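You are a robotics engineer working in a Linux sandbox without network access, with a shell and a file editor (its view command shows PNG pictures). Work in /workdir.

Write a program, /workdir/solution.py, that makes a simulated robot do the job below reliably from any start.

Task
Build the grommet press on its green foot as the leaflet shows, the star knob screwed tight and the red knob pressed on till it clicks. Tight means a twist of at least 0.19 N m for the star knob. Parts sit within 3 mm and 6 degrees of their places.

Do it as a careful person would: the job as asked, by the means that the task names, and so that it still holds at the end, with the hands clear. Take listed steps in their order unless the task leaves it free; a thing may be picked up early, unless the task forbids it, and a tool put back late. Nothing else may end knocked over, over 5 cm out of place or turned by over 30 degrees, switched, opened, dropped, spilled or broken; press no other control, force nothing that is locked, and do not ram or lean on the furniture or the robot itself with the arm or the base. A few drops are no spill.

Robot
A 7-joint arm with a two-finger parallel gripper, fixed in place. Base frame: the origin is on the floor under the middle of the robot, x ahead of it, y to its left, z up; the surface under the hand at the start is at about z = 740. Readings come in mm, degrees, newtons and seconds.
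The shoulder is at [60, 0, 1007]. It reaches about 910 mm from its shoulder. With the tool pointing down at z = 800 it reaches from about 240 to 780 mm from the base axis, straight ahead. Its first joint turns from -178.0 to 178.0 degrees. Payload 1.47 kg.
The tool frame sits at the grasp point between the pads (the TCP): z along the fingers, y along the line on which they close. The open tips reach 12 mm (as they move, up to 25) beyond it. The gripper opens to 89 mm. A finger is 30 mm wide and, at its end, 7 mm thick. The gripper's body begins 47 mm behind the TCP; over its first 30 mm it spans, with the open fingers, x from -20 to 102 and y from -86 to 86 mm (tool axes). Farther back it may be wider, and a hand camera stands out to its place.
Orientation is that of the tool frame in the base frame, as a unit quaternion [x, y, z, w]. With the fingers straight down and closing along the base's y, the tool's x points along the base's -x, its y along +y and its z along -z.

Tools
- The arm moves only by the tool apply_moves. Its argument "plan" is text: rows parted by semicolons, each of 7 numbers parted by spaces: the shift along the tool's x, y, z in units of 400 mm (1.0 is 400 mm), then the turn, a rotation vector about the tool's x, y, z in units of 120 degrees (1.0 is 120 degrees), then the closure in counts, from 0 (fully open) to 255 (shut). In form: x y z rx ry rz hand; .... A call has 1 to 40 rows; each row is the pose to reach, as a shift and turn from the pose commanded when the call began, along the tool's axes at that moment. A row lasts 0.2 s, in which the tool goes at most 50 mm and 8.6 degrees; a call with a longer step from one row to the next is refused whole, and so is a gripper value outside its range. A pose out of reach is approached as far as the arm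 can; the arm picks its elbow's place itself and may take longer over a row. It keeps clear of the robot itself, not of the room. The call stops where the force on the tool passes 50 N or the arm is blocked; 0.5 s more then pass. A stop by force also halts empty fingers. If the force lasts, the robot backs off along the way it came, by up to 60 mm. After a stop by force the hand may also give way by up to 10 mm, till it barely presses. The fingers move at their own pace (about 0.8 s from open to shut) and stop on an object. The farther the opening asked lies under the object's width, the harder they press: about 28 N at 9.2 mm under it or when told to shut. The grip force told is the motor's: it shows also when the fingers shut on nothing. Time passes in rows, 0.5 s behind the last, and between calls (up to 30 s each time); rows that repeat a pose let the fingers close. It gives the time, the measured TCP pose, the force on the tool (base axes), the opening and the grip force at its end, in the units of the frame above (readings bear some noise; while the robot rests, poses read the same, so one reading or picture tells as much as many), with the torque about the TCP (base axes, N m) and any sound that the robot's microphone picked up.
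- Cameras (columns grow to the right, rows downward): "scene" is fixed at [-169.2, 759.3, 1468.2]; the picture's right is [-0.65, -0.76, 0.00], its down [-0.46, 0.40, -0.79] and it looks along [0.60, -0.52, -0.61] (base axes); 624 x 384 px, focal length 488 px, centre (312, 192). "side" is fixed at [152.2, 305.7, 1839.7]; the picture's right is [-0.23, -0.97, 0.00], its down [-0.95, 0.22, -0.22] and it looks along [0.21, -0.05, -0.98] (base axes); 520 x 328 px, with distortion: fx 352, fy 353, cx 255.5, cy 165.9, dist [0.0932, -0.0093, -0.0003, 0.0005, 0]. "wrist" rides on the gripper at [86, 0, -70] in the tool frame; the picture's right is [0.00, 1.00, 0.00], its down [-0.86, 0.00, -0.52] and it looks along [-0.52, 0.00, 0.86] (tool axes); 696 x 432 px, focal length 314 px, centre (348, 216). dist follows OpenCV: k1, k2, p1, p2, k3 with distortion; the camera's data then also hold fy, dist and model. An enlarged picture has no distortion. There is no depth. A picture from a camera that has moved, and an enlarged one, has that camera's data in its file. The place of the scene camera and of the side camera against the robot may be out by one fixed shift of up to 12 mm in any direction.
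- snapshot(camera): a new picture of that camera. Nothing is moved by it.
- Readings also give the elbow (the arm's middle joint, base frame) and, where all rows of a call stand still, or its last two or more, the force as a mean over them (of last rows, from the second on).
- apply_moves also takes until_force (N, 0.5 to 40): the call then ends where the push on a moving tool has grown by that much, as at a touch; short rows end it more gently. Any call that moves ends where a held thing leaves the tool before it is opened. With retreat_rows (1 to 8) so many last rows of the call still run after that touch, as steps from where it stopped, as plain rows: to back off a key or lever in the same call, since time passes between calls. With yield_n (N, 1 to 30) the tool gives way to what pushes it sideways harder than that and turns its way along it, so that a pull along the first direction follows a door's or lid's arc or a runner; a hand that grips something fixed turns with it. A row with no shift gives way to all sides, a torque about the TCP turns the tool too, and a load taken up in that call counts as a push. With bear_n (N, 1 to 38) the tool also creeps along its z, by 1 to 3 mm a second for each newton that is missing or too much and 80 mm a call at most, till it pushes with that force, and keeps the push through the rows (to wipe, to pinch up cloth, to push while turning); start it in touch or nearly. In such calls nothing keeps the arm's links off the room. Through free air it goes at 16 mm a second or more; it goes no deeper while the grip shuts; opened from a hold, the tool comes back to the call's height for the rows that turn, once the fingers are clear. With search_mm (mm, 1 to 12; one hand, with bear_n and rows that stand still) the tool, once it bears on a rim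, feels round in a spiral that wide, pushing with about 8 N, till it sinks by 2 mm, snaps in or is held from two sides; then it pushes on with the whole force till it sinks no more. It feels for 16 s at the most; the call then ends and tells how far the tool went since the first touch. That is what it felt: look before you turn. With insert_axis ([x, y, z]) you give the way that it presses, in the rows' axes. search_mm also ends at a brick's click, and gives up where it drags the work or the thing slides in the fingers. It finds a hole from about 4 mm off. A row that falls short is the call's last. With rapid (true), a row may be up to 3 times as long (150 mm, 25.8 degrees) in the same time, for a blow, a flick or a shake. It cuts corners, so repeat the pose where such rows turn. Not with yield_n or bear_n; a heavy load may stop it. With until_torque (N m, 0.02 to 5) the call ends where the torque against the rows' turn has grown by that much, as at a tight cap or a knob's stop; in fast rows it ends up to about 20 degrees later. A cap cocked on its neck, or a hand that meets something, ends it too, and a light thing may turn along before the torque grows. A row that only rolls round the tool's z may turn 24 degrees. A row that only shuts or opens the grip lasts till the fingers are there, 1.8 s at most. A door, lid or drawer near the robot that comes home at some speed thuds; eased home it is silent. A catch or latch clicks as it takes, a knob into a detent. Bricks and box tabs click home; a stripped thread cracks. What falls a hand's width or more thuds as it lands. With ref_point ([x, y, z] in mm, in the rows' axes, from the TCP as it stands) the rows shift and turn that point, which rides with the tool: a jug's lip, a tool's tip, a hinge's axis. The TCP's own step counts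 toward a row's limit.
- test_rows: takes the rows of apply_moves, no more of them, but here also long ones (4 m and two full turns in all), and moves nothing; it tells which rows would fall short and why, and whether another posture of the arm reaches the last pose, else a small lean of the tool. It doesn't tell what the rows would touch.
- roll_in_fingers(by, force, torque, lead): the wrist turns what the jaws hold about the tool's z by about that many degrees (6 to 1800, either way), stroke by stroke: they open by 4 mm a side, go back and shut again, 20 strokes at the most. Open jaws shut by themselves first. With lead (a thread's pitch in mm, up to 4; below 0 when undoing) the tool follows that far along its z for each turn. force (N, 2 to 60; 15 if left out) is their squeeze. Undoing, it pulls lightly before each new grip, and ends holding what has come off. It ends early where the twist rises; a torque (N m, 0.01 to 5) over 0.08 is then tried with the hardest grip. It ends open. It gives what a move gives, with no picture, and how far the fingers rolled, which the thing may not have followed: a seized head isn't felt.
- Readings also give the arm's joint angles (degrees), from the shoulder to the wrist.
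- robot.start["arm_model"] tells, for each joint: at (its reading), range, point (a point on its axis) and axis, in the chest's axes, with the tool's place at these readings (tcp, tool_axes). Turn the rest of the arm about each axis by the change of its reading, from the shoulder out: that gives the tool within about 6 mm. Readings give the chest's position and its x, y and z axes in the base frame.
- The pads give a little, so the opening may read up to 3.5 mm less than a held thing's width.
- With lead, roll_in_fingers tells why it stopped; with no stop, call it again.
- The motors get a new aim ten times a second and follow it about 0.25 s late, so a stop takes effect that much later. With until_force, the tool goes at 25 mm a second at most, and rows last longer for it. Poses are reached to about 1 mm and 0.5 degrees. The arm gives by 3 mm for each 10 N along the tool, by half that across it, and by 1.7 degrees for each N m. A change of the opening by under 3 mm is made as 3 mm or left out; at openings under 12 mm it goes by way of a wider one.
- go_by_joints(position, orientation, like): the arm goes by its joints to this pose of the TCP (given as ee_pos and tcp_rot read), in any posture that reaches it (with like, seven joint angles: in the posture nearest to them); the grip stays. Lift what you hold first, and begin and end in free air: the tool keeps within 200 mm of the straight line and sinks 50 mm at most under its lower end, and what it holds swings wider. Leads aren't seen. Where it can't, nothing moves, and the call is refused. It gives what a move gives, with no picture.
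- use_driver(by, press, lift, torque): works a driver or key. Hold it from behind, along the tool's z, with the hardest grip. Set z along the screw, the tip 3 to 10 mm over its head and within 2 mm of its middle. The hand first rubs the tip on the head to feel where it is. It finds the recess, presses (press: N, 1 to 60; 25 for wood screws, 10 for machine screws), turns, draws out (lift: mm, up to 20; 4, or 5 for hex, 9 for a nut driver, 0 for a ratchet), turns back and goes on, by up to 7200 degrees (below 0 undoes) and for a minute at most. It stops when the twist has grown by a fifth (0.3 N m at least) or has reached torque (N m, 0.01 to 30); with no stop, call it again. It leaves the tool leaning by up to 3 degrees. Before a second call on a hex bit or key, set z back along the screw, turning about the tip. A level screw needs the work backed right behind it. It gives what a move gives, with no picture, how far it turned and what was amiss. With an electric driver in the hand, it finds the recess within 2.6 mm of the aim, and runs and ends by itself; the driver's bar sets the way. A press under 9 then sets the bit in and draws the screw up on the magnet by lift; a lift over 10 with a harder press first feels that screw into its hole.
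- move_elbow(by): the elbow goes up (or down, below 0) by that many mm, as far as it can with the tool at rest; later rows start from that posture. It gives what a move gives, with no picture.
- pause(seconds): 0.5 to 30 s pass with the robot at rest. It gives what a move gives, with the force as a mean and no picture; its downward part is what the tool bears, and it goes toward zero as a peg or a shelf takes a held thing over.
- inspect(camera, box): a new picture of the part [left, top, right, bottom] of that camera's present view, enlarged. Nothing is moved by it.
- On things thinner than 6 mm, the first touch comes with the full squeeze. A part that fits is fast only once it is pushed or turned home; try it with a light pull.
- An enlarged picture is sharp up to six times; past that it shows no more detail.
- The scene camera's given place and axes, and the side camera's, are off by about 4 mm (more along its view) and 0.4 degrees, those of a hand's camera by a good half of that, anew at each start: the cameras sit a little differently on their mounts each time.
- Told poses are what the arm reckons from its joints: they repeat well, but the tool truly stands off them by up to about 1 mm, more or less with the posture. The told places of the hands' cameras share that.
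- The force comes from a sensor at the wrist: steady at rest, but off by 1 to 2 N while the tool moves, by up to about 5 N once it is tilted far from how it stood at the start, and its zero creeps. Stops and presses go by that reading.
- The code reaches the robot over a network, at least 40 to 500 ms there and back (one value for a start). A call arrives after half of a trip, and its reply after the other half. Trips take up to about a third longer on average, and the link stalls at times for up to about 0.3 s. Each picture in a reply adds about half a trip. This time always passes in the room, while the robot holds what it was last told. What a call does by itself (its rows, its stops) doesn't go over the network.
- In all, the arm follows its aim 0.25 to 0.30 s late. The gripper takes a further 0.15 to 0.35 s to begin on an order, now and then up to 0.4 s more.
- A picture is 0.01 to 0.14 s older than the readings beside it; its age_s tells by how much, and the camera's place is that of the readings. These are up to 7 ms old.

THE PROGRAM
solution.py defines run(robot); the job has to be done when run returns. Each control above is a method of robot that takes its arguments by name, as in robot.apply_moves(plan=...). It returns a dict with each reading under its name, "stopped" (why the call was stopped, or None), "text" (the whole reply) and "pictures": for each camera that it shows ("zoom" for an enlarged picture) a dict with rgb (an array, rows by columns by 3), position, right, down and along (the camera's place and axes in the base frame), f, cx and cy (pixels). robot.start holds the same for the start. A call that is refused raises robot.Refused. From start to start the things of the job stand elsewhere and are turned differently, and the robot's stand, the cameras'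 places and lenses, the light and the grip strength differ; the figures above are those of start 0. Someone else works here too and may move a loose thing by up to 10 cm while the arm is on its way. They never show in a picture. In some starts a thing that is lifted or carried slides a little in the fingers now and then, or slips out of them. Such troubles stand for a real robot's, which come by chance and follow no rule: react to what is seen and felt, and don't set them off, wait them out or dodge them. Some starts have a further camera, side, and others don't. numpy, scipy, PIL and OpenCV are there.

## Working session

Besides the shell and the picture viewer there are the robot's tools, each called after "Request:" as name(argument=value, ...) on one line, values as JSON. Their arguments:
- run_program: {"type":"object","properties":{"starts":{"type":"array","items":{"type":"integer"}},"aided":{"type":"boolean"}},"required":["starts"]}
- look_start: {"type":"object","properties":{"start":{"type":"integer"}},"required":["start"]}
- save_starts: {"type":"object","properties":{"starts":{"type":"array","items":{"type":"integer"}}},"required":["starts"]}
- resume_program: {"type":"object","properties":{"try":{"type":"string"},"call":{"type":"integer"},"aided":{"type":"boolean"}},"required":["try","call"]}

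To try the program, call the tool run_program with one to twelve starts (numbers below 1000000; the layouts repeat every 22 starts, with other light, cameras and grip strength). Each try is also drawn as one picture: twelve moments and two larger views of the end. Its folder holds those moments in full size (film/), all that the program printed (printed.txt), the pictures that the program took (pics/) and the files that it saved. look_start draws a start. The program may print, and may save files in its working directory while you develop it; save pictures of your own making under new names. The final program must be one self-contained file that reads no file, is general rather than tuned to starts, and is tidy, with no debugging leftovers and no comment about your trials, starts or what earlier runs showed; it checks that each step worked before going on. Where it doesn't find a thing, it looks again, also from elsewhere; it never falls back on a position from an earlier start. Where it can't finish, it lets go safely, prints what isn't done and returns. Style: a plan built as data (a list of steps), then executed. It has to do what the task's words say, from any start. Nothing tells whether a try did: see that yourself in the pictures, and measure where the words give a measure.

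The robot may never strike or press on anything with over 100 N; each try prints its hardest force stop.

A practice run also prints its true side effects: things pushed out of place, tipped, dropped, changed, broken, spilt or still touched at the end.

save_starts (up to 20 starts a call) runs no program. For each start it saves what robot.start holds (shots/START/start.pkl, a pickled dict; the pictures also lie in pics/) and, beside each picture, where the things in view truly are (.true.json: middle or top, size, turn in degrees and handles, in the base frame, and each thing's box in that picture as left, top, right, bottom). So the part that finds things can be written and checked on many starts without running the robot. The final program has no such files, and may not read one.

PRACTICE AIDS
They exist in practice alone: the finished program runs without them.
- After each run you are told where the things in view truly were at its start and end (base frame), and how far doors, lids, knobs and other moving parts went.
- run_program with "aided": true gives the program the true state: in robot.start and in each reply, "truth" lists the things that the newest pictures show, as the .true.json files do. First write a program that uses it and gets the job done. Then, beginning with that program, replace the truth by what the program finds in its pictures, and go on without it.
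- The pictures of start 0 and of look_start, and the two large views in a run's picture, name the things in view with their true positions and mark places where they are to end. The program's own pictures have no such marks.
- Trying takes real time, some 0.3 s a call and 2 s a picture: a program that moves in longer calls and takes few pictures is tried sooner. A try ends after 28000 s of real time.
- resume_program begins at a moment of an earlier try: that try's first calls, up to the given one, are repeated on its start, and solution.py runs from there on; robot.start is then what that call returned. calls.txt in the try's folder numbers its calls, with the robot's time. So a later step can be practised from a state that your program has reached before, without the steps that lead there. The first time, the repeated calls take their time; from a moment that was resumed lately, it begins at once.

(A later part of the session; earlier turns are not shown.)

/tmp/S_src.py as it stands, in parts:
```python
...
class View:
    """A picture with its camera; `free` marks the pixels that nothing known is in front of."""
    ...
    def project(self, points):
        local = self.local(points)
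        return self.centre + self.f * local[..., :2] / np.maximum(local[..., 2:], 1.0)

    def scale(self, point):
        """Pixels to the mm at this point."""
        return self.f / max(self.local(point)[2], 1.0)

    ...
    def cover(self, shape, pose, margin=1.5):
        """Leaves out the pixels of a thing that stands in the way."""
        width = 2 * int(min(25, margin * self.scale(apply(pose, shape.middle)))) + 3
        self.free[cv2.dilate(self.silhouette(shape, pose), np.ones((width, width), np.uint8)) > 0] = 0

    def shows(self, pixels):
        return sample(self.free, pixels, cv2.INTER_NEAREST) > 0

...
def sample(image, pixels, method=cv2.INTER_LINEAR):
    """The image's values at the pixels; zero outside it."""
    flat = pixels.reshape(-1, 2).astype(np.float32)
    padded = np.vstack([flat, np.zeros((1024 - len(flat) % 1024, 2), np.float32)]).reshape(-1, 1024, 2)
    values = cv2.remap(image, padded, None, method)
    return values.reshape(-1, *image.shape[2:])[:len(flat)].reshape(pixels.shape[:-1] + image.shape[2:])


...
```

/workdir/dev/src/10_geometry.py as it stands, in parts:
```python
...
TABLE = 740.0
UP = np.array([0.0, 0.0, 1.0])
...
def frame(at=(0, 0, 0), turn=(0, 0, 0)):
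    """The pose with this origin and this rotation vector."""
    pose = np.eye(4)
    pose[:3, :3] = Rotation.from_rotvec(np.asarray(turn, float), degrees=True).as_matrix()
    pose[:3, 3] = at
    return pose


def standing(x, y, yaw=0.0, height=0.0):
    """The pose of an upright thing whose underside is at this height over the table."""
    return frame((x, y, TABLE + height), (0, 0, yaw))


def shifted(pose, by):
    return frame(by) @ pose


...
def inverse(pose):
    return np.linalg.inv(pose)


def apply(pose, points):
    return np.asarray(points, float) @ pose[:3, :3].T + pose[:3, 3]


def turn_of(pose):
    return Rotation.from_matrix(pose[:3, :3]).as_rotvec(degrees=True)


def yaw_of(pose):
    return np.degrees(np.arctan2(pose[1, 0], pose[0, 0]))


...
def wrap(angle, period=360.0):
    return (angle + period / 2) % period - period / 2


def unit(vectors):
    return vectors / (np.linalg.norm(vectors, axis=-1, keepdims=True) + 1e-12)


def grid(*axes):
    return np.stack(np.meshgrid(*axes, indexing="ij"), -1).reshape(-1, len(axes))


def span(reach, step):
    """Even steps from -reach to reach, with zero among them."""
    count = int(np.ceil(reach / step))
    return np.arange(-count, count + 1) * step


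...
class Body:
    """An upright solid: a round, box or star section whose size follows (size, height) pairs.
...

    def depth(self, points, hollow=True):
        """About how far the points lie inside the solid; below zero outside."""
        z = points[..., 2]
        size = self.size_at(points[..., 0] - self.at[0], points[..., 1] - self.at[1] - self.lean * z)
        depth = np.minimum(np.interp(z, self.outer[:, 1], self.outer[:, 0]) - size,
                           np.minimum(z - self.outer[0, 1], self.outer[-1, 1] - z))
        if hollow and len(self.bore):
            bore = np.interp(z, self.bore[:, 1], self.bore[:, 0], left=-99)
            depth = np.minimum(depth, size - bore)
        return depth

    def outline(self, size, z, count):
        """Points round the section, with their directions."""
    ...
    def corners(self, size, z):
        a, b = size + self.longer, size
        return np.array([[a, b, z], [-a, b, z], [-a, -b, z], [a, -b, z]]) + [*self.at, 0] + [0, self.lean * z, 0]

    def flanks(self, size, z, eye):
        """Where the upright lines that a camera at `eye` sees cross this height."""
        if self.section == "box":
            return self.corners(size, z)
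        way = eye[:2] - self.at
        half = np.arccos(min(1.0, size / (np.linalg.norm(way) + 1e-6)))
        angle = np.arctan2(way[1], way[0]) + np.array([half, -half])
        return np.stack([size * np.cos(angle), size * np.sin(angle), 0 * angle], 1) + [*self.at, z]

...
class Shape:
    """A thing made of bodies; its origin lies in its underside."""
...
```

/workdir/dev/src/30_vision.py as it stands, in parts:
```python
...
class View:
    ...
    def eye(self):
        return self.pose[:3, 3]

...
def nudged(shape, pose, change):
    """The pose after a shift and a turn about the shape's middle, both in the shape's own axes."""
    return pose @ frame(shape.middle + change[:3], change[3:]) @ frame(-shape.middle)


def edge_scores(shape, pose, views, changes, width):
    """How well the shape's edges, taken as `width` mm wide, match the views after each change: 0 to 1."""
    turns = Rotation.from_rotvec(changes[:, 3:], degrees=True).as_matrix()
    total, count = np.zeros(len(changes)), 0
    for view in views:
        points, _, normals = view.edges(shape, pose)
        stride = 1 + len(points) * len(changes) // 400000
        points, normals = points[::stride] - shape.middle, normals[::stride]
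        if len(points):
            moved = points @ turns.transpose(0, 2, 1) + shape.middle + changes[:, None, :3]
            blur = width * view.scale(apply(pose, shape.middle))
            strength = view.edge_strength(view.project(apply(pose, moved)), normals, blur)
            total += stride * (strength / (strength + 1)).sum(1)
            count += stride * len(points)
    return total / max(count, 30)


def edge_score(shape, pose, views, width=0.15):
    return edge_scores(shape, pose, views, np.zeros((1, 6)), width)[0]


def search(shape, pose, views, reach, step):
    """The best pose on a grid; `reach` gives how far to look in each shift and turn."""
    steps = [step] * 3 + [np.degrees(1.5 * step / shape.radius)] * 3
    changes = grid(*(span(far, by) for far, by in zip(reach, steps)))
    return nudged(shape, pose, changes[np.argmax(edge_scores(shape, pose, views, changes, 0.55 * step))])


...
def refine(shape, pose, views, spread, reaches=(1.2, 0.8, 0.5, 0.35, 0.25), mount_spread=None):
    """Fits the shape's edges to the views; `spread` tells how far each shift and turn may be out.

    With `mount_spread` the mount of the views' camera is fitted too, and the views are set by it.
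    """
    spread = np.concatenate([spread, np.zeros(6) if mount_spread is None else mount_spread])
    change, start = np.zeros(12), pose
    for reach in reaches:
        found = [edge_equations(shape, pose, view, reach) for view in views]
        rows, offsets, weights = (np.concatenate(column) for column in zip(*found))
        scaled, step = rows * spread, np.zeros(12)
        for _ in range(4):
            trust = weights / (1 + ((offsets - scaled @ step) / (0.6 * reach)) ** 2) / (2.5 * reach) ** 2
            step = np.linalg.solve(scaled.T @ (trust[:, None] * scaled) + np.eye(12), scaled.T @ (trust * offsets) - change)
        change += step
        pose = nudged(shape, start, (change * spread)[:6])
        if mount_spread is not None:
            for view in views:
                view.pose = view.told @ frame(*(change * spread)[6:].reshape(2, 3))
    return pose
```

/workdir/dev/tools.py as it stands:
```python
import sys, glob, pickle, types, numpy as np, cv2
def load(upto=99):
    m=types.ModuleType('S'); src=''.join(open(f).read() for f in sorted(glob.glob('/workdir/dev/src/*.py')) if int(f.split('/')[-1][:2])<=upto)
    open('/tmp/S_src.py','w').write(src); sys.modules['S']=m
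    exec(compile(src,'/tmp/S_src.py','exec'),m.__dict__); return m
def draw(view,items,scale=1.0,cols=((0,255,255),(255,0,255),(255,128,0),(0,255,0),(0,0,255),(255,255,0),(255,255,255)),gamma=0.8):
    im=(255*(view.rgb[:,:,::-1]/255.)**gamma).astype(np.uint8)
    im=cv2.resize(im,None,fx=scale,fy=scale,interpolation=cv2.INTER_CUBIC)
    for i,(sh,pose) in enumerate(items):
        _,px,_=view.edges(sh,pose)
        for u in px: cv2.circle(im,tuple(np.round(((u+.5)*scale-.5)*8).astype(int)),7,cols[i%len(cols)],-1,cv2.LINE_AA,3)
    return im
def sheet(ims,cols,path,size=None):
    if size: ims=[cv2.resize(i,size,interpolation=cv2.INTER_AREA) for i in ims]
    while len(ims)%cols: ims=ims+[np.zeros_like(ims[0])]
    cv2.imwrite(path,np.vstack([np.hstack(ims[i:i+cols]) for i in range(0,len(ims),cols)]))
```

```bash
cd /workdir/dev; python3 - <<'EOF'
s=open('src/10_geometry.py').read()
s=s.replace('''    def depth(self, points, hollow=True):
        return np.max([body.depth(points, hollow) for body in self.bodies], axis=0)
''','''        self.skin = np.vstack([body.skin(max(4.0, self.radius / 35)) for body in bodies])

    def depth(self, points, hollow=True):
        return np.max([body.depth(points, hollow) for body in self.bodies], axis=0)
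''').replace('''.max()

        self.skin''','''.max()
        self.skin''')
s=s.replace('''    def flanks(self, size, z, eye):''','''    def skin(self, step):
        """Points all over the solid's outside, about `step` apart."""
        heights = np.linspace(self.outer[0, 1], self.outer[-1, 1], int(np.ptp(self.outer[:, 1]) / step) + 2)
        rings = [(np.interp(z, self.outer[:, 1], self.outer[:, 0]), z) for z in heights]
        rings += [(size, heights[-1]) for size in np.arange(self.outer[-1, 0] - step, 0, -step)]
        found = [self.outline(size, z, 4 * int(2 * (size + self.longer) / step + 2))[0] for size, z in rings]
        return np.vstack(found + [self.corners(*ring) for ring in rings if self.section == "box"])

    def flanks(self, size, z, eye):''')
open('src/10_geometry.py','w').write(s)
EOF
cat > src/20_parts.py <<'EOF'


# ---------------------------------------------------------------- the things of the job

# The foot's origin lies under its column; its x points to the die's boss.
THROAT = 80.0
COLUMN = (Body("box", [(10, 16), (10, 111), (8, 113)]), Body("round", [(5, 113), (5, 127), (4, 130)]))
BOSS = Body("round", [(18, 16), (18, 32)], [(5.1, 16), (5.1, 31), (6.2, 32)], at=(THROAT, 0), smooth=(2,))
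FOOT = Shape(Body("box", [(44.5, 0.6), (44.5, 14)], longer=50, at=(40, 0)), *COLUMN, BOSS,
             *(Body("round", [(6.5, 14), (6.5, 21)], at=(40 + x, y), smooth=(0,)) for x in (-80, 80) for y in (-30, 30)))
HOLDER = Shape(Body("box", [(28, 0), (28, 36)], longer=32))
LEAFLET = Shape(Body("box", [(1, 0), (1, 265)], longer=209, lean=0.53))

DIE = Shape(Body("round", [(4.8, 0), (4.8, 14)]), Body("round", [(11, 14), (11, 25.2), (10.3, 26)], smooth=(2,)),
            Body("round", [(3, 26), (2, 29)]))
RISER = Shape(Body("box", [(16, 0), (16, 64)], [(10.25, 0), (10.25, 62.5), (11.75, 64)]))
HEAD = Shape(Body("box", [(18, 0), (18, 34)], [(10.25, 0), (10.25, 32.5), (11.75, 34)]),
             Body("box", [(11, 0.5), (11, 33.5)], longer=13, at=(41, 0)),
             Body("round", [(17, 0), (17, 34)], [(7.5, 0), (7.5, 32.5), (9, 34)], at=(THROAT, 0)),
             Body("round", [(15.5, 34), (15.5, 39)], [(11, 34), (11, 37.5), (12.4, 39)], at=(THROAT, 0)))
STAR = Shape(Body("round", [(11, 0), (11, 10)]), Body("star", [(18.5, 10), (18.5, 22.5), (17, 24)]))
SPRING = Shape(Body("round", [(10.2, 1.2), (10.2, 28.8)], [(8.2, 1.2), (8.2, 28.8)]))
RAM = Shape(Body("round", [(7, 0), (7, 82)]), Body("round", [(12, 82), (12, 87.5)]),
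            Body("round", [(5, 87.5), (5, 100.3), (3.6, 102)]))
PALM = Shape(Body("round", [(11, 0), (11, 16)]), Body("round", [(22, 16), (22, 26), (16, 29.5), (8, 32), (1, 33)], smooth=(2, 3, 4)))


class Hand:
    """The gripper at an opening, as boxes in the tool frame."""

    WIDEST = 88.8

    def __init__(self, opening):
        gap, tip = opening / 2, self.tip(opening)
        finger = [(-15.5, 15.5, gap, gap + 7, tip - 47, tip),
                  (-9, 9, gap, gap + 15, tip - 47, tip - 9),
                  (-15, 15, gap, gap + 18, tip - 62, tip - 38),
                  (-12, 12, gap, gap + 28, tip - 66, tip - 46),
                  (-12, 12, gap, min(gap + 40, 86), tip - 72, tip - 53),
                  (-8, 8, 45, min(gap + 52, 87), -95, tip - 61)]
        trunk = [(-25, 25, -53, 53, -75, -45), (-38, 38, -53, 53, -150, -75), (-50, -25, -22, 22, -120, -68),
                 (68, 104, -14, 14, -90, -47), (30, 90, -7, 7, -125, -78), (-50, 50, -50, 50, -300, -150)]
        other = [(x0, x1, -y1, -y0, z0, z1) for x0, x1, y0, y1, z0, z1 in finger]
        boxes = np.array(finger + other + trunk, float).reshape(-1, 3, 2)
        self.centres, self.halves = boxes.mean(2), np.ptp(boxes, axis=2) / 2
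        self.hull = [grid(*box) for box in boxes[[0, 1, 2, 6, 7, 8]]]
        self.middle = np.zeros(3)
        self.corners = np.vstack([grid(*box) for box in boxes])

    @staticmethod
    def tip(opening):
        """How far the fingertips reach beyond the TCP."""
        return float(np.interp(opening, (0, 19, 37, 54, 72, 89), (24.5, 25.5, 24.6, 22.4, 18.3, 12.4)))

    def clearance(self, pose, points, enough=30.0):
        """The distance from the gripper at this pose to the nearest of the points, up to `enough`."""
        local = apply(inverse(pose), points).astype(np.float32)
        local = local[((local > self.corners.min(0) - enough) & (local < self.corners.max(0) + enough)).all(1)]
        if not len(local):
            return enough
        gaps = np.maximum(np.abs(local[:, None] - self.centres.astype(np.float32)) - self.halves.astype(np.float32), 0)
        return min(enough, float(np.sqrt((gaps * gaps).sum(2).min())))
EOF
cat > src/35_survey.py <<'EOF'


# ---------------------------------------------------------------- finding things on the table

def ramp(values, zero, one):
    return np.clip((values - zero) / (one - zero), 0, 1)


def table_colour(view, around):
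    """The log colour of the table top near a point."""
    pixels = view.project(grid(around[0] + span(200, 10), around[1] + span(200, 10), [TABLE]))
    pixels = pixels[view.shows(pixels)]
    colours = sample(view.rgb, pixels) if len(pixels) > 100 else view.rgb[view.free > 0]
    return np.median(np.log(colours.astype(np.float32) + 6), axis=0)


def tints(view, around):
    """For each material, how much each pixel looks like it (0 to 1), judged against the table's grey."""
    logs = np.log(cv2.GaussianBlur(view.rgb.astype(np.float32), (0, 0), 0.7) + 6) - table_colour(view, around)
    light = logs[..., 1]
    red, blue = logs[..., 0] - light, logs[..., 2] - light
    grey = ramp(np.hypot(red, blue), 0.24, 0.14)
    ground = cv2.medianBlur(view.rgb[..., 1], 2 * int(22 * view.scale(np.append(around[:2], TABLE))) + 3)
    speckle = np.abs(light - cv2.GaussianBlur(light, (0, 0), 2.0)) * ramp(ground, 20, 45)
    return {"green": ramp(blue, -0.08, -0.17) * ramp(red, 0.01, -0.04) * ramp(red, -0.42, -0.3) * ramp(light, 0.3, 0.1),
            "red": ramp(red, 0.55, 0.8),
            "wood": ramp(red, 0.12, 0.2) * ramp(red, 0.7, 0.55) * ramp(blue, -0.2, -0.3),
            "brass": ramp(blue, -0.65, -0.9) * ramp(red, 1.0, 0.8),
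            "black": ramp(light, -0.5, -0.85) * grey,
            "paper": ramp(light, 0.05, 0.25) * grey,
            "steel": ramp(cv2.GaussianBlur(speckle, (0, 0), 1.0), 0.02, 0.09) * grey}


class Chart:
    """What several views show over a square of the table, on a grid."""

    CELL = 3.0

    def __init__(self, views, centre, reach):
        self.views = views
        self.tints = [tints(view, centre) for view in views]
        self.xs, self.ys = (middle + span(reach, self.CELL) for middle in centre[:2])
        self.cells = grid(self.xs, self.ys, [TABLE]).reshape(len(self.xs), len(self.ys), 3)

    def layer(self, tint, height):
        """How much each cell at this height has the tint, as a mean over the views that show it."""
        total, count = 0.0, 0.0
        for view, maps in zip(self.views, self.tints):
            pixels = view.project(self.cells + height * UP)
            shown = view.shows(pixels)
            total, count = total + shown * sample(maps[tint], pixels), count + shown
        return (total / np.maximum(count, 1)).astype(np.float32)

    def guesses(self, shape, tint, rest, period, count, allowed=None):
        """The likeliest poses of a shape that rests on the table as `rest` does, turned by any yaw."""
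        top = apply(rest, shape.skin)[:, 2].max()
        heights = [min(top, 20) * 0.7, top * 0.85] if top < 100 else [12.0]
        layers = [self.layer(tint, height) for height in heights]
        side = span(shape.radius + np.linalg.norm(apply(rest, shape.middle)[:2]) + 15, self.CELL)
        best, best_yaw = np.full(self.cells.shape[:2], -9, np.float32), np.zeros(self.cells.shape[:2])
        for yaw in np.arange(0, period, 10.0) if period else [0.0]:
            score = 0.0
            for height, layer in zip(heights, layers):
                points = apply(inverse(frame(turn=(0, 0, yaw)) @ rest), grid(side, side, [height]))
                inside = (shape.depth(points, hollow=False) > 0).astype(np.uint8).reshape(len(side), -1)
                ring = cv2.dilate(inside, np.ones((9, 9), np.uint8)) - cv2.dilate(inside, np.ones((3, 3), np.uint8))
                kernel = inside / max(inside.sum(), 1) - ring / max(ring.sum(), 1)
                score = score + cv2.filter2D(layer, -1, kernel.astype(np.float32)) / len(heights)
            best_yaw[score > best] = yaw
            best = np.maximum(best, score)
        if allowed is not None:
            best[~allowed(self.cells)] = -9
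        found = []
        while len(found) < count and best.max() > 0.12:
            i, j = np.unravel_index(best.argmax(), best.shape)
            found.append((float(best[i, j]), standing(self.xs[i], self.ys[j], best_yaw[i, j]) @ rest))
            best[np.linalg.norm(self.cells - self.cells[i, j], axis=2) < max(18, 0.4 * shape.radius)] = -9
        return found
EOF
cat > src/40_arm.py <<'EOF'


# ---------------------------------------------------------------- the arm

class Trouble(Exception):
    """A step didn't work out."""


def tool_pose(at, yaw, lean=(0, 0, 0)):
    """The tool pointing down with its camera on the side `yaw`, then leant by a level rotation vector."""
    return frame(at, lean) @ frame(turn=(0, 0, yaw)) @ frame(turn=(180, 0, 0))


def yaw_and_lean(pose):
    axis = np.cross(-UP, pose[:3, 2])
    lean = unit(axis) * np.degrees(np.arctan2(np.linalg.norm(axis), -pose[2, 2]))
    return yaw_of(frame(turn=-lean) @ pose), lean


def blend(start, end, share):
    change = inverse(start) @ end
    return start @ frame(share * change[:3, 3], share * turn_of(change))


class Arm:
    """Moves the tool by poses in the base frame, and knows what it can reach."""

    ROLL_LIMIT = 172.0

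    def __init__(self, robot):
        self.robot, self.reading, self.closure = robot, robot.start, 0
        model = robot.start["arm_model"]
        points, along = np.array(model["point"]), np.array(model["axis"][6])
        self.shoulder = points[1] + robot.start["chest position"]
        self.stretch = np.linalg.norm(points[3] - points[1]) + np.linalg.norm(points[5] - points[3])
        self.hand_length = (model["tcp"] - points[5]) @ along
        self.wrist_offset = np.linalg.norm(np.cross(model["tcp"] - points[5], along))

    @property
    def pose(self):
        return frame(self.reading["ee_pos"], Rotation.from_quat(self.reading["tcp_rot"]).as_rotvec(degrees=True))

    @property
    def opening(self):
        return self.reading["opening"]

    def bearing(self, point):
        return np.degrees(np.arctan2(*(point - self.shoulder)[1::-1]))

    def roll(self, pose):
        """The tool's yaw against the arm's bearing, which the last joint has to give."""
        return wrap(yaw_and_lean(pose)[0] - self.bearing(pose[:3, 3] - self.hand_length * pose[:3, 2]))

    def slack(self, pose):
        """How far the arm is from being stretched, or from being folded, at this pose."""
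        way = pose[:3, 3] - self.hand_length * pose[:3, 2] - self.shoulder
        along = way @ pose[:3, 2]
        across = np.sqrt(max(way @ way - along ** 2, 0)) - self.wrist_offset
        return min(self.stretch - np.hypot(along, across), np.hypot(*way[:2]) - 190)

    def within_reach(self, pose, slack=15.0):
        """The pose, drawn level towards the shoulder as far as it needs to be."""
        while self.slack(pose) < slack and np.hypot(*(pose[:3, 3] - self.shoulder)[:2]) > 400:
            pose = shifted(pose, 4 * unit((self.shoulder - pose[:3, 3]) * [1, 1, 0]))
        return pose

    def sweep(self, start, end):
        """Poses from start to end that turn the way round which the last joint allows."""
        first = self.roll(start)
        if np.allclose(start, self.pose):
            joint = -self.reading["joint angles"][6]
            first = joint + wrap(first - joint)
        leans = yaw_and_lean(start)[1], yaw_and_lean(end)[1]
        turn = self.roll(end) - first
        count = int(max(np.linalg.norm(end[:3, 3] - start[:3, 3]) / 30, abs(turn) / 12)) + 1
        poses = []
        for share in np.arange(1, count) / count:
            at, lean = start[:3, 3] + share * (end[:3, 3] - start[:3, 3]), leans[0] + share * (leans[1] - leans[0])
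            flange = at - self.hand_length * tool_pose(at, 0, lean)[:3, 2]
            poses.append(self.within_reach(tool_pose(at, first + share * turn + self.bearing(flange), lean), 8))
        return poses + [end]

    def plan(self, poses):
        """The rows that take the tool through these poses."""
        changes = [inverse(self.pose) @ pose for pose in poses]
        return "; ".join(" ".join(f"{value:.6f}" for value in (*change[:3, 3] / 400, *turn_of(change) / 120))
                         + f" {self.closure}" for change in changes)

    def call(self, control, **arguments):
        self.reading = getattr(self.robot, control)(**arguments)
        return self.reading

    def steps(self, poses, step, turn):
        """The way through the poses, cut into rows of at most `step` mm and `turn` degrees."""
        rows, last = [], self.pose
        for pose in poses:
            change = inverse(last) @ pose
            count = int(max(np.linalg.norm(change[:3, 3]) / step, np.linalg.norm(turn_of(change)) / turn)) + 1
            rows += [blend(last, pose, (index + 1) / count) for index in range(count)]
            last = pose
        return rows

    def move(self, *poses, step=40.0):
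        """Goes through the poses in free air."""
        rows = self.steps(poses, step, 8.0)
        while rows:
            turns = [np.linalg.norm(turn_of(inverse(self.pose) @ row)) for row in rows[:38]]
            count = next((index for index, turn in enumerate(turns) if turn > 165), len(turns))
            now, rows = rows[:count], rows[count:]
            stopped = self.call("apply_moves", plan=self.plan(now + now[-1:]))["stopped"]
            if stopped:
                raise Trouble(f"the arm stopped on its way: {stopped}")
            if rows:
                rows = self.steps(rows, step + 5, 8.4)
        miss = inverse(poses[-1]) @ self.pose
        if np.linalg.norm(miss[:3, 3]) > 15 or np.linalg.norm(turn_of(miss)) > 4:
            raise Trouble("the arm didn't reach its pose")

    def settle(self, pose, within=0.3):
        """Goes to a pose nearby, and corrects what it falls short by."""
        for _ in range(4):
            self.move(pose, step=20.0)
            miss = inverse(pose) @ self.pose
            if np.linalg.norm(miss[:2, 3]) < within and np.linalg.norm(turn_of(miss)) < 0.3:
                break

    def feel(self, pose, force, step=5.0):
        """Goes slowly towards the pose; tells whether it met something first."""
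        return bool(self.call("apply_moves", plan=self.plan(self.steps([pose], step, 2.0)[:40]), until_force=force)["stopped"])

    def grip(self, opening):
        """Drives the fingers to an opening; 0 shuts them on what lies between them."""
        self.closure = int(round(255 * (1 - np.clip(opening / Hand.WIDEST, 0, 1))))
        self.call("apply_moves", plan=self.plan([self.pose] * 3))
        return self.opening
EOF
cat > t5.py <<'EOF'
from tools import *
S=load(); from S import *
import time
np.set_printoptions(precision=2,suppress=True,linewidth=170)
for d in sorted(glob.glob('/workdir/shots/*'),key=lambda s:int(s.split('/')[-1])):
    s=pickle.load(open(d+'/start.pkl','rb')); t0=time.time()
    tool=frame(s['ee_pos'],Rotation.from_quat(s['tcp_rot']).as_rotvec(degrees=True))
    c=tool[:3,3].copy(); c[:2]=unit(c[:2])*520; out=d.split('/')[-1]+' '+' '.join(k[:2] for k in s['pictures'])
    vs=[View(s['pictures'][cam]) for cam in ('wrist','scene')]; vs[0].cover(Hand(88.8),tool)
    for views in ([vs[0]],[vs[1]],vs):
        g=Chart(views,c,560).guesses(FOOT,'green',frame((-40,0,0)),180,2)
        out+=' | '+' '.join('%.2f(%4d,%4d,%3d)'%(sc,*apply(p,[40,0,0])[:2],yaw_of(p)) for sc,p in g)
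    print(out,'%.1f'%(time.time()-t0))
EOF
python3 t5.py
```

```text
0 sc wr si | 0.88( 519, 231, 89) 0.51( 519, 297, 89) | 0.74( 522, 234, 89) 0.48( 519, 285,100) | 0.79( 519, 231, 89) 0.49( 522, 282, 89) 0.5
1 sc wr si | 0.87( 622, 183, 89) 0.54( 799, 195, 89) | 0.88( 610, 189, 89) 0.58( 874,-452, 89) | 0.72( 610, 186, 89) 0.55( 418,-452, 89) 0.4
2 sc wr si | 0.77( 495,-239, 40) 0.49( 567,-392, 50) | 0.82( 489,-233, 50) 0.53( 525,-197, 50) | 0.76( 492,-236, 50) 0.47( 525,-197, 50) 0.4
3 sc wr si | 0.91( 517,  80, 89) 0.58( 517, 131, 89) | 0.87( 526,  74, 89) 0.52( 703,  50, 89) | 0.77( 517,  77, 89) 0.49( 517, 128, 89) 0.4
4 sc wr si | 0.70( 619, 178, 89) 0.51( 619, 229, 89) | 0.82( 625, 184, 89) 0.45( 625, 235, 89) | 0.74( 625, 181, 89) 0.41( 625, 232, 89) 0.4
5 sc wr si | 0.90( 466,  77, 89) 0.51( 466, 128, 89) | 0.90( 469,  77, 89) 0.56( 469, 128, 89) | 0.86( 466,  77, 89) 0.50( 466, 128, 89) 0.4
6 sc wr si | 0.87( 524, 230, 89) 0.55( 347,-417, 89) | 0.77( 506, 245, 89) 0.55( 677, -57, 19) | 0.64( 512, 239, 80) 0.44( 677, -57, 19) 0.4
7 sc wr si | 0.90( 517,  77, 89) 0.58( 703,  26, 89) | 0.82( 532,  77, 89) 0.53( 532,  26, 89) | 0.69( 520,  77, 89) 0.45( 343,-564, 89) 0.4
8 sc wr si | 0.89( 516,  83, 89) 0.53( 519, 134, 89) | 0.84( 513,  68, 89) 0.46( 513, 119, 89) | 0.73( 516,  83, 89) 0.48( 516,  32, 89) 0.5
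9 sc wr si | 0.42( 562, 201,100) 0.42( 571, 150,100) | 0.60( 580, 123, 89) 0.35( 568, 171, 59) | 0.58( 577, 126, 89) 0.36( 571, 177, 59) 0.5
10 sc wr si | 0.86( 615, 129, 89) 0.52( 615, 192, 89) | 0.86( 603, 138, 89) 0.57( 603, 189, 89) | 0.65( 603, 138, 89) 0.45( 603, 189,100) 0.5
11 sc wr si | 0.84( 615, 176, 89) 0.49( 615, 227, 89) | 0.86( 606, 185, 89) 0.59( 606, 236, 89) | 0.72( 606, 182, 89) 0.46( 606, 233, 89) 0.5
22 sc wr si | 0.88( 515, 230, 89) 0.55( 341,-420, 89) | 0.86( 500, 239, 89) 0.56( 500, 290, 89) | 0.67( 503, 236, 89) 0.45( 713,-342,  0) 0.6
23 sc wr si | 0.30( 838, 185,150) 0.27( 571, 233,  0) | 0.74( 616, 176, 89) 0.42( 616, 248, 89) | 0.72( 616, 176, 89) 0.41( 616, 248, 89) 0.6
24 sc wr si | 0.79( 494,-238, 40) 0.54( 536,-196, 50) | 0.83( 494,-250, 40) 0.54( 530,-214, 50) | 0.76( 497,-244, 50) 0.48( 533,-205, 50) 0.6
25 sc wr si | 0.91( 518,  81, 89) 0.55( 518, 132, 89) | 0.88( 506,  72, 89) 0.49( 503, 123, 89) | 0.71( 506,  78, 89) 0.39( 506, 129,100) 0.6
26 sc wr si | 0.31( 523,  60, 59) 0.31( 499,  12, 89) | 0.60( 616, 177, 89) 0.41( 616, 228, 89) | 0.62( 616, 180, 89) 0.41( 616, 231, 89) 0.5
27 sc wr si | 0.94( 467,  84, 89) 0.59( 944, 177,  0) | 0.80( 452,  75, 89) 0.53( 455, 126, 89) | 0.69( 464,  81, 89) 0.44( 452, 129,100) 0.5
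28 sc wr si | 0.90( 520, 230, 89) 0.55( 706, 170, 89) | 0.87( 517, 230, 89) 0.76( 388,-372,  0) | 0.88( 520, 230, 89) 0.76( 388,-372,  0) 0.5
29 sc wr si | 0.89( 520,  78, 89) 0.50( 520,  27, 89) | 0.87( 517,  87, 89) 0.58( 517, 138, 89) | 0.79( 520,  81, 89) 0.53( 520, 132, 89) 0.5
30 sc wr si | 0.90( 519,  78, 89) 0.61( 519, 129, 89) | 0.87( 516,  84, 89) 0.59( 516, 135, 89) | 0.82( 516,  81, 89) 0.57( 519, 132, 89) 0.5
31 sc wr si | 0.89( 571, 135, 89) 0.57( 571, 192, 89) | 0.92( 565, 117, 89) 0.57( 565, 168, 89) | 0.79( 568, 132, 89) 0.52( 568,  81, 89) 0.5
32 sc wr si | 0.86( 616, 127, 89) 0.57( 616, 181, 89) | 0.91( 610, 124, 89) 0.57( 610, 175, 89) | 0.79( 610, 127, 89) 0.49( 610, 178, 89) 0.5
33 sc wr si | 0.81( 619, 179, 89) 0.47( 619, 128, 89) | 0.86( 619, 191, 89) 0.58( 619, 242, 89) | 0.81( 619, 188, 89) 0.57( 619, 239, 89) 0.5
44 sc wr si | 0.90( 517, 228, 89) 0.60( 691, 174, 89) | 0.89( 514, 234, 89) 0.56( 514, 285, 89) | 0.83( 514, 231, 89) 0.53( 517, 282, 89) 0.5
45 sc wr si | 0.85( 614, 184, 89) 0.56( 614, 241, 89) | 0.90( 602, 172, 89) 0.56( 602, 223, 89) | 0.73( 608, 181, 89) 0.42( 608, 238, 89) 0.5
46 sc wr si | 0.81( 496,-237, 40) 0.58( 559,-414, 50) | 0.83( 499,-234, 50) 0.53( 532,-195, 50) | 0.82( 496,-237, 50) 0.52( 529,-198, 50) 0.5
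47 sc wr si | 0.93( 521,  81, 89) 0.57( 521, 132, 89) | 0.80( 524,  90, 89) 0.45( 524, 141, 89) | 0.80( 521,  87, 89) 0.48( 521, 138, 89) 0.5
48 sc wr si | 0.80( 616, 175, 89) 0.51( 805,-562,  0) | 0.74( 616, 196, 89) 0.47( 616, 145, 89) | 0.76( 616, 175, 89) 0.51( 616, 226, 89) 0.5
49 sc wr si | 0.89( 468,  80, 89) 0.62( 918, 338, 59) | 0.84( 456,  74, 89) 0.55( 456, 125, 89) | 0.70( 456,  77, 89) 0.52( 603, -42,100) 0.5
50 sc wr si | 0.82( 522, 227, 89) 0.59( 522, 278, 89) | 0.77( 516, 239, 89) 0.51( 516, 290, 89) | 0.72( 519, 233, 89) 0.50( 519, 284, 89) 0.5
51 sc wr si | 0.39( 383, -88,119) 0.33( 344, -58,  0) | 0.61( 512,  82, 89) 0.36( 488, 127, 70) | 0.59( 512,  82, 89) 0.33( 500, 130, 59) 0.6
```

```bash
cd /workdir/dev; python3 - <<'EOF'
s=open('src/30_vision.py').read()
s=s.replace("change, start = np.zeros(12), pose\n","change, start, cameras = np.zeros(12), pose, [view.pose for view in views]\n")
s=s.replace('''            for view in views:
                view.pose = view.told @ frame''','''            for view, camera in zip(views, cameras):
                view.pose = camera @ frame''')
open('src/30_vision.py','w').write(s)
EOF
cat > src/50_bench.py <<'EOF'


# ---------------------------------------------------------------- looking with the hand's camera

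class Eye:
    """The camera on the hand."""

    def __init__(self, arm):
        self.arm, self.mount = arm, np.eye(4)
        self.whole = View(arm.robot.start["pictures"]["wrist"])
        self.seat = inverse(arm.pose) @ self.whole.told

    def look(self, point=None, radius=None):
        """A picture of all it sees, or enlarged to this radius round a point; the fingers are left out."""
        if point is None:
            picture = self.arm.robot.snapshot(camera="wrist")["pictures"]["wrist"]
        else:
            self.whole.pose = self.arm.pose @ self.seat @ self.mount
            size = np.array(self.whole.free.shape[::-1])
            half = np.clip(radius * self.whole.scale(point) / size[1], 1 / 12, 1 / 2) * size
            middle = np.clip(self.whole.project(point), half, size - half)
            box = [int(round(value)) for value in (*(middle - half), *(middle + half))]
            picture = self.arm.robot.inspect(camera="wrist", box=box)["pictures"]["zoom"]
        view = View(picture, self.mount)
        view.cover(Hand(self.arm.opening), self.arm.pose)
        return view

    def station(self, at, facing):
        """A tool pose in reach that puts the camera about there, facing about that way."""
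        roll = np.clip(wrap(facing + 180 - self.arm.bearing(at)), -155, 155)
        pose = tool_pose(at, roll + self.arm.bearing(at))
        return self.arm.within_reach(shifted(pose, at - apply(pose, self.seat[:3, 3])), 25)


class Bench:
    """Knows where the things stand."""

    # Camera places over the foot: along it, behind it, and the way to face (0 is towards its back).
    STATIONS = ((90, -40, 90), (150, -200, -35), (-150, -200, 35), (-90, -40, -90))
    OVERHEAD = TABLE + 410

    def __init__(self, arm, eye):
        self.arm, self.eye = arm, eye
        self.poses = {}

    def go_high(self, pose):
        self.arm.move(*self.arm.sweep(self.arm.pose, pose))

    def find_foot(self):
        """Finds the foot from afar, then goes over it and tells it from its picture in the leaflet."""
        start, ahead = self.arm.robot.start, np.append(520 * unit(self.arm.pose[:2, 3]), TABLE)
        views = [View(start["pictures"]["wrist"]), View(start["pictures"]["scene"])]
        views[0].cover(Hand(self.arm.opening), self.arm.pose)
        guesses = [guess for some in (views, views[:1], views[1:])
                   for guess in Chart(some, ahead, 560).guesses(FOOT, "green", frame(-FOOT.middle * [1, 1, 0]), 180, 2)]
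        for _, guess in sorted(guesses, key=lambda guess: -guess[0]):
            middle = apply(guess, FOOT.middle)
            self.go_high(self.eye.station(np.append(middle[:2] * 0.75, self.OVERHEAD), self.arm.bearing(middle)))
            view = self.eye.look()
            for _, near in Chart([view], middle, 200).guesses(FOOT, "green", frame(-FOOT.middle * [1, 1, 0]), 180, 2):
                close = self.eye.look(apply(near, FOOT.middle), 110)
                ways = [nudged(FOOT, near, np.array([0, 0, 0, 0, 0, turn])) for turn in (0, 180)]
                ways = [refine(FOOT, search(FOOT, pose, [close], (8, 8, 0, 0, 0, 7), 1.5), [close], (2, 2, 3, 0, 0, 2),
                               (3, 2, 1.2, 0.8)) for pose in ways]
                scores = [edge_score(FOOT, pose, [close], 0.4) for pose in ways]
                note("foot", scores)
                if max(scores) > 0.4:
                    best = ways[np.argmax(scores)]
                    self.poses["foot"] = standing(*best[:2, 3], yaw_of(best))
                    return
        raise Trouble("the foot wasn't found")

    def calibrate(self):
        """Views the foot from four sides, and fits its place together with the camera's mount."""
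        foot, views, seen = self.poses["foot"], [], []
        middle = apply(foot, FOOT.middle)
        side = np.sign(self.arm.roll(self.arm.pose))
        for roll, height in ((135, 235), (45, 200), (-45, 235), (-135, 200)):
            self.go_high(tool_pose((*middle[:2], TABLE + height), side * roll + self.arm.bearing(middle)))
            views.append(self.eye.look(middle + 15 * UP, 70))
            pose = search(FOOT, foot, views[-1:], (9, 9, 0, 0, 0, 0), 1.0)
            seen.append(refine(FOOT, pose, views[-1:], (3, 3, 4, 0, 0, 2), (2.5, 2, 1.5, 1, 0.6, 0.4)))
        foot = standing(*np.mean(seen, axis=0)[:2, 3], yaw_of(np.mean(seen, axis=0)))
        shift = np.mean([(foot - pose)[:3, 3] @ view.pose[:3, :3] for view, pose in zip(views, seen)], axis=0)
        for view in views:
            view.pose = view.pose @ frame(shift)
        self.poses["foot"] = refine(FOOT, foot, views, (1, 1, 0, 0, 0, 1), mount_spread=(1, 1, 1, 0.15, 0.15, 0.15))
        self.eye.mount = inverse(views[0].told) @ views[0].pose
        note("calibrate", self.poses["foot"][:3, 3], yaw_of(self.poses["foot"]), self.eye.mount[:3, 3], turn_of(self.eye.mount),
             [edge_score(FOOT, self.poses["foot"], [view], 0.25) for view in views], [(foot - pose)[:3, 3] for pose in seen])
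        if edge_score(FOOT, self.poses["foot"], views, 0.25) < 0.35:
            raise Trouble("the foot's edges didn't fit")

    @property
    def site(self):
        """The frame under the foot's middle whose x points to the foot's back, away from the robot."""
        foot = self.poses["foot"]
        middle = apply(foot, FOOT.middle)
        return standing(*middle[:2], yaw_of(foot) + 90 * np.sign(foot[:3, 1] @ (middle - self.arm.shoulder)))

    def overviews(self):
        stations = [self.eye.station(apply(self.site, (behind, along, self.OVERHEAD - TABLE)), yaw_of(self.site) + facing)
                    for along, behind, facing in self.STATIONS]
        views = []
        for pose in sorted(stations, key=lambda pose: -self.arm.roll(pose) * np.sign(self.arm.roll(self.arm.pose))):
            self.go_high(pose)
            views.append(self.eye.look())
        return views
EOF
cat > note.py <<'EOF'


np.set_printoptions(precision=2, suppress=True, linewidth=200)
def note(*a):
    def f(x):
        if isinstance(x, (float, np.floating)): return '%.2f' % x
        if isinstance(x, (list, tuple)): return '[' + ' '.join(f(y) for y in x) + ']'
        return str(x)
    print('#', *[f(x) for x in a], flush=True)
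EOF
cat > collect.py <<'EOF'
import pickle
def pack(v): return dict(png=cv2.imencode('.png',v.rgb)[1], pose=v.pose, f=v.f, centre=v.centre, free=cv2.imencode('.png',v.free)[1])
def run(robot):
    arm=Arm(robot); eye=Eye(arm); b=Bench(arm,eye)
    b.find_foot(); b.calibrate()
    vs=b.overviews()
    T={t['name']:t for t in robot.start['truth']}
    for cam in ('scene',): T.update({t['name']:t for t in robot.snapshot(camera=cam)['truth']})
    T.update({t['name']:t for t in arm.reading.get('truth',[])})
    note(arm.reading['joint angles'])
    pickle.dump(dict(views=[pack(v) for v in vs],foot=b.poses['foot'],site=b.site,truth=T,mount=eye.mount,scene=robot.start['pictures']['scene']),open('survey.pkl','wb'))
EOF
cat src/[1-5]*.py note.py collect.py > ../solution.py
```

```text
(no output)
```

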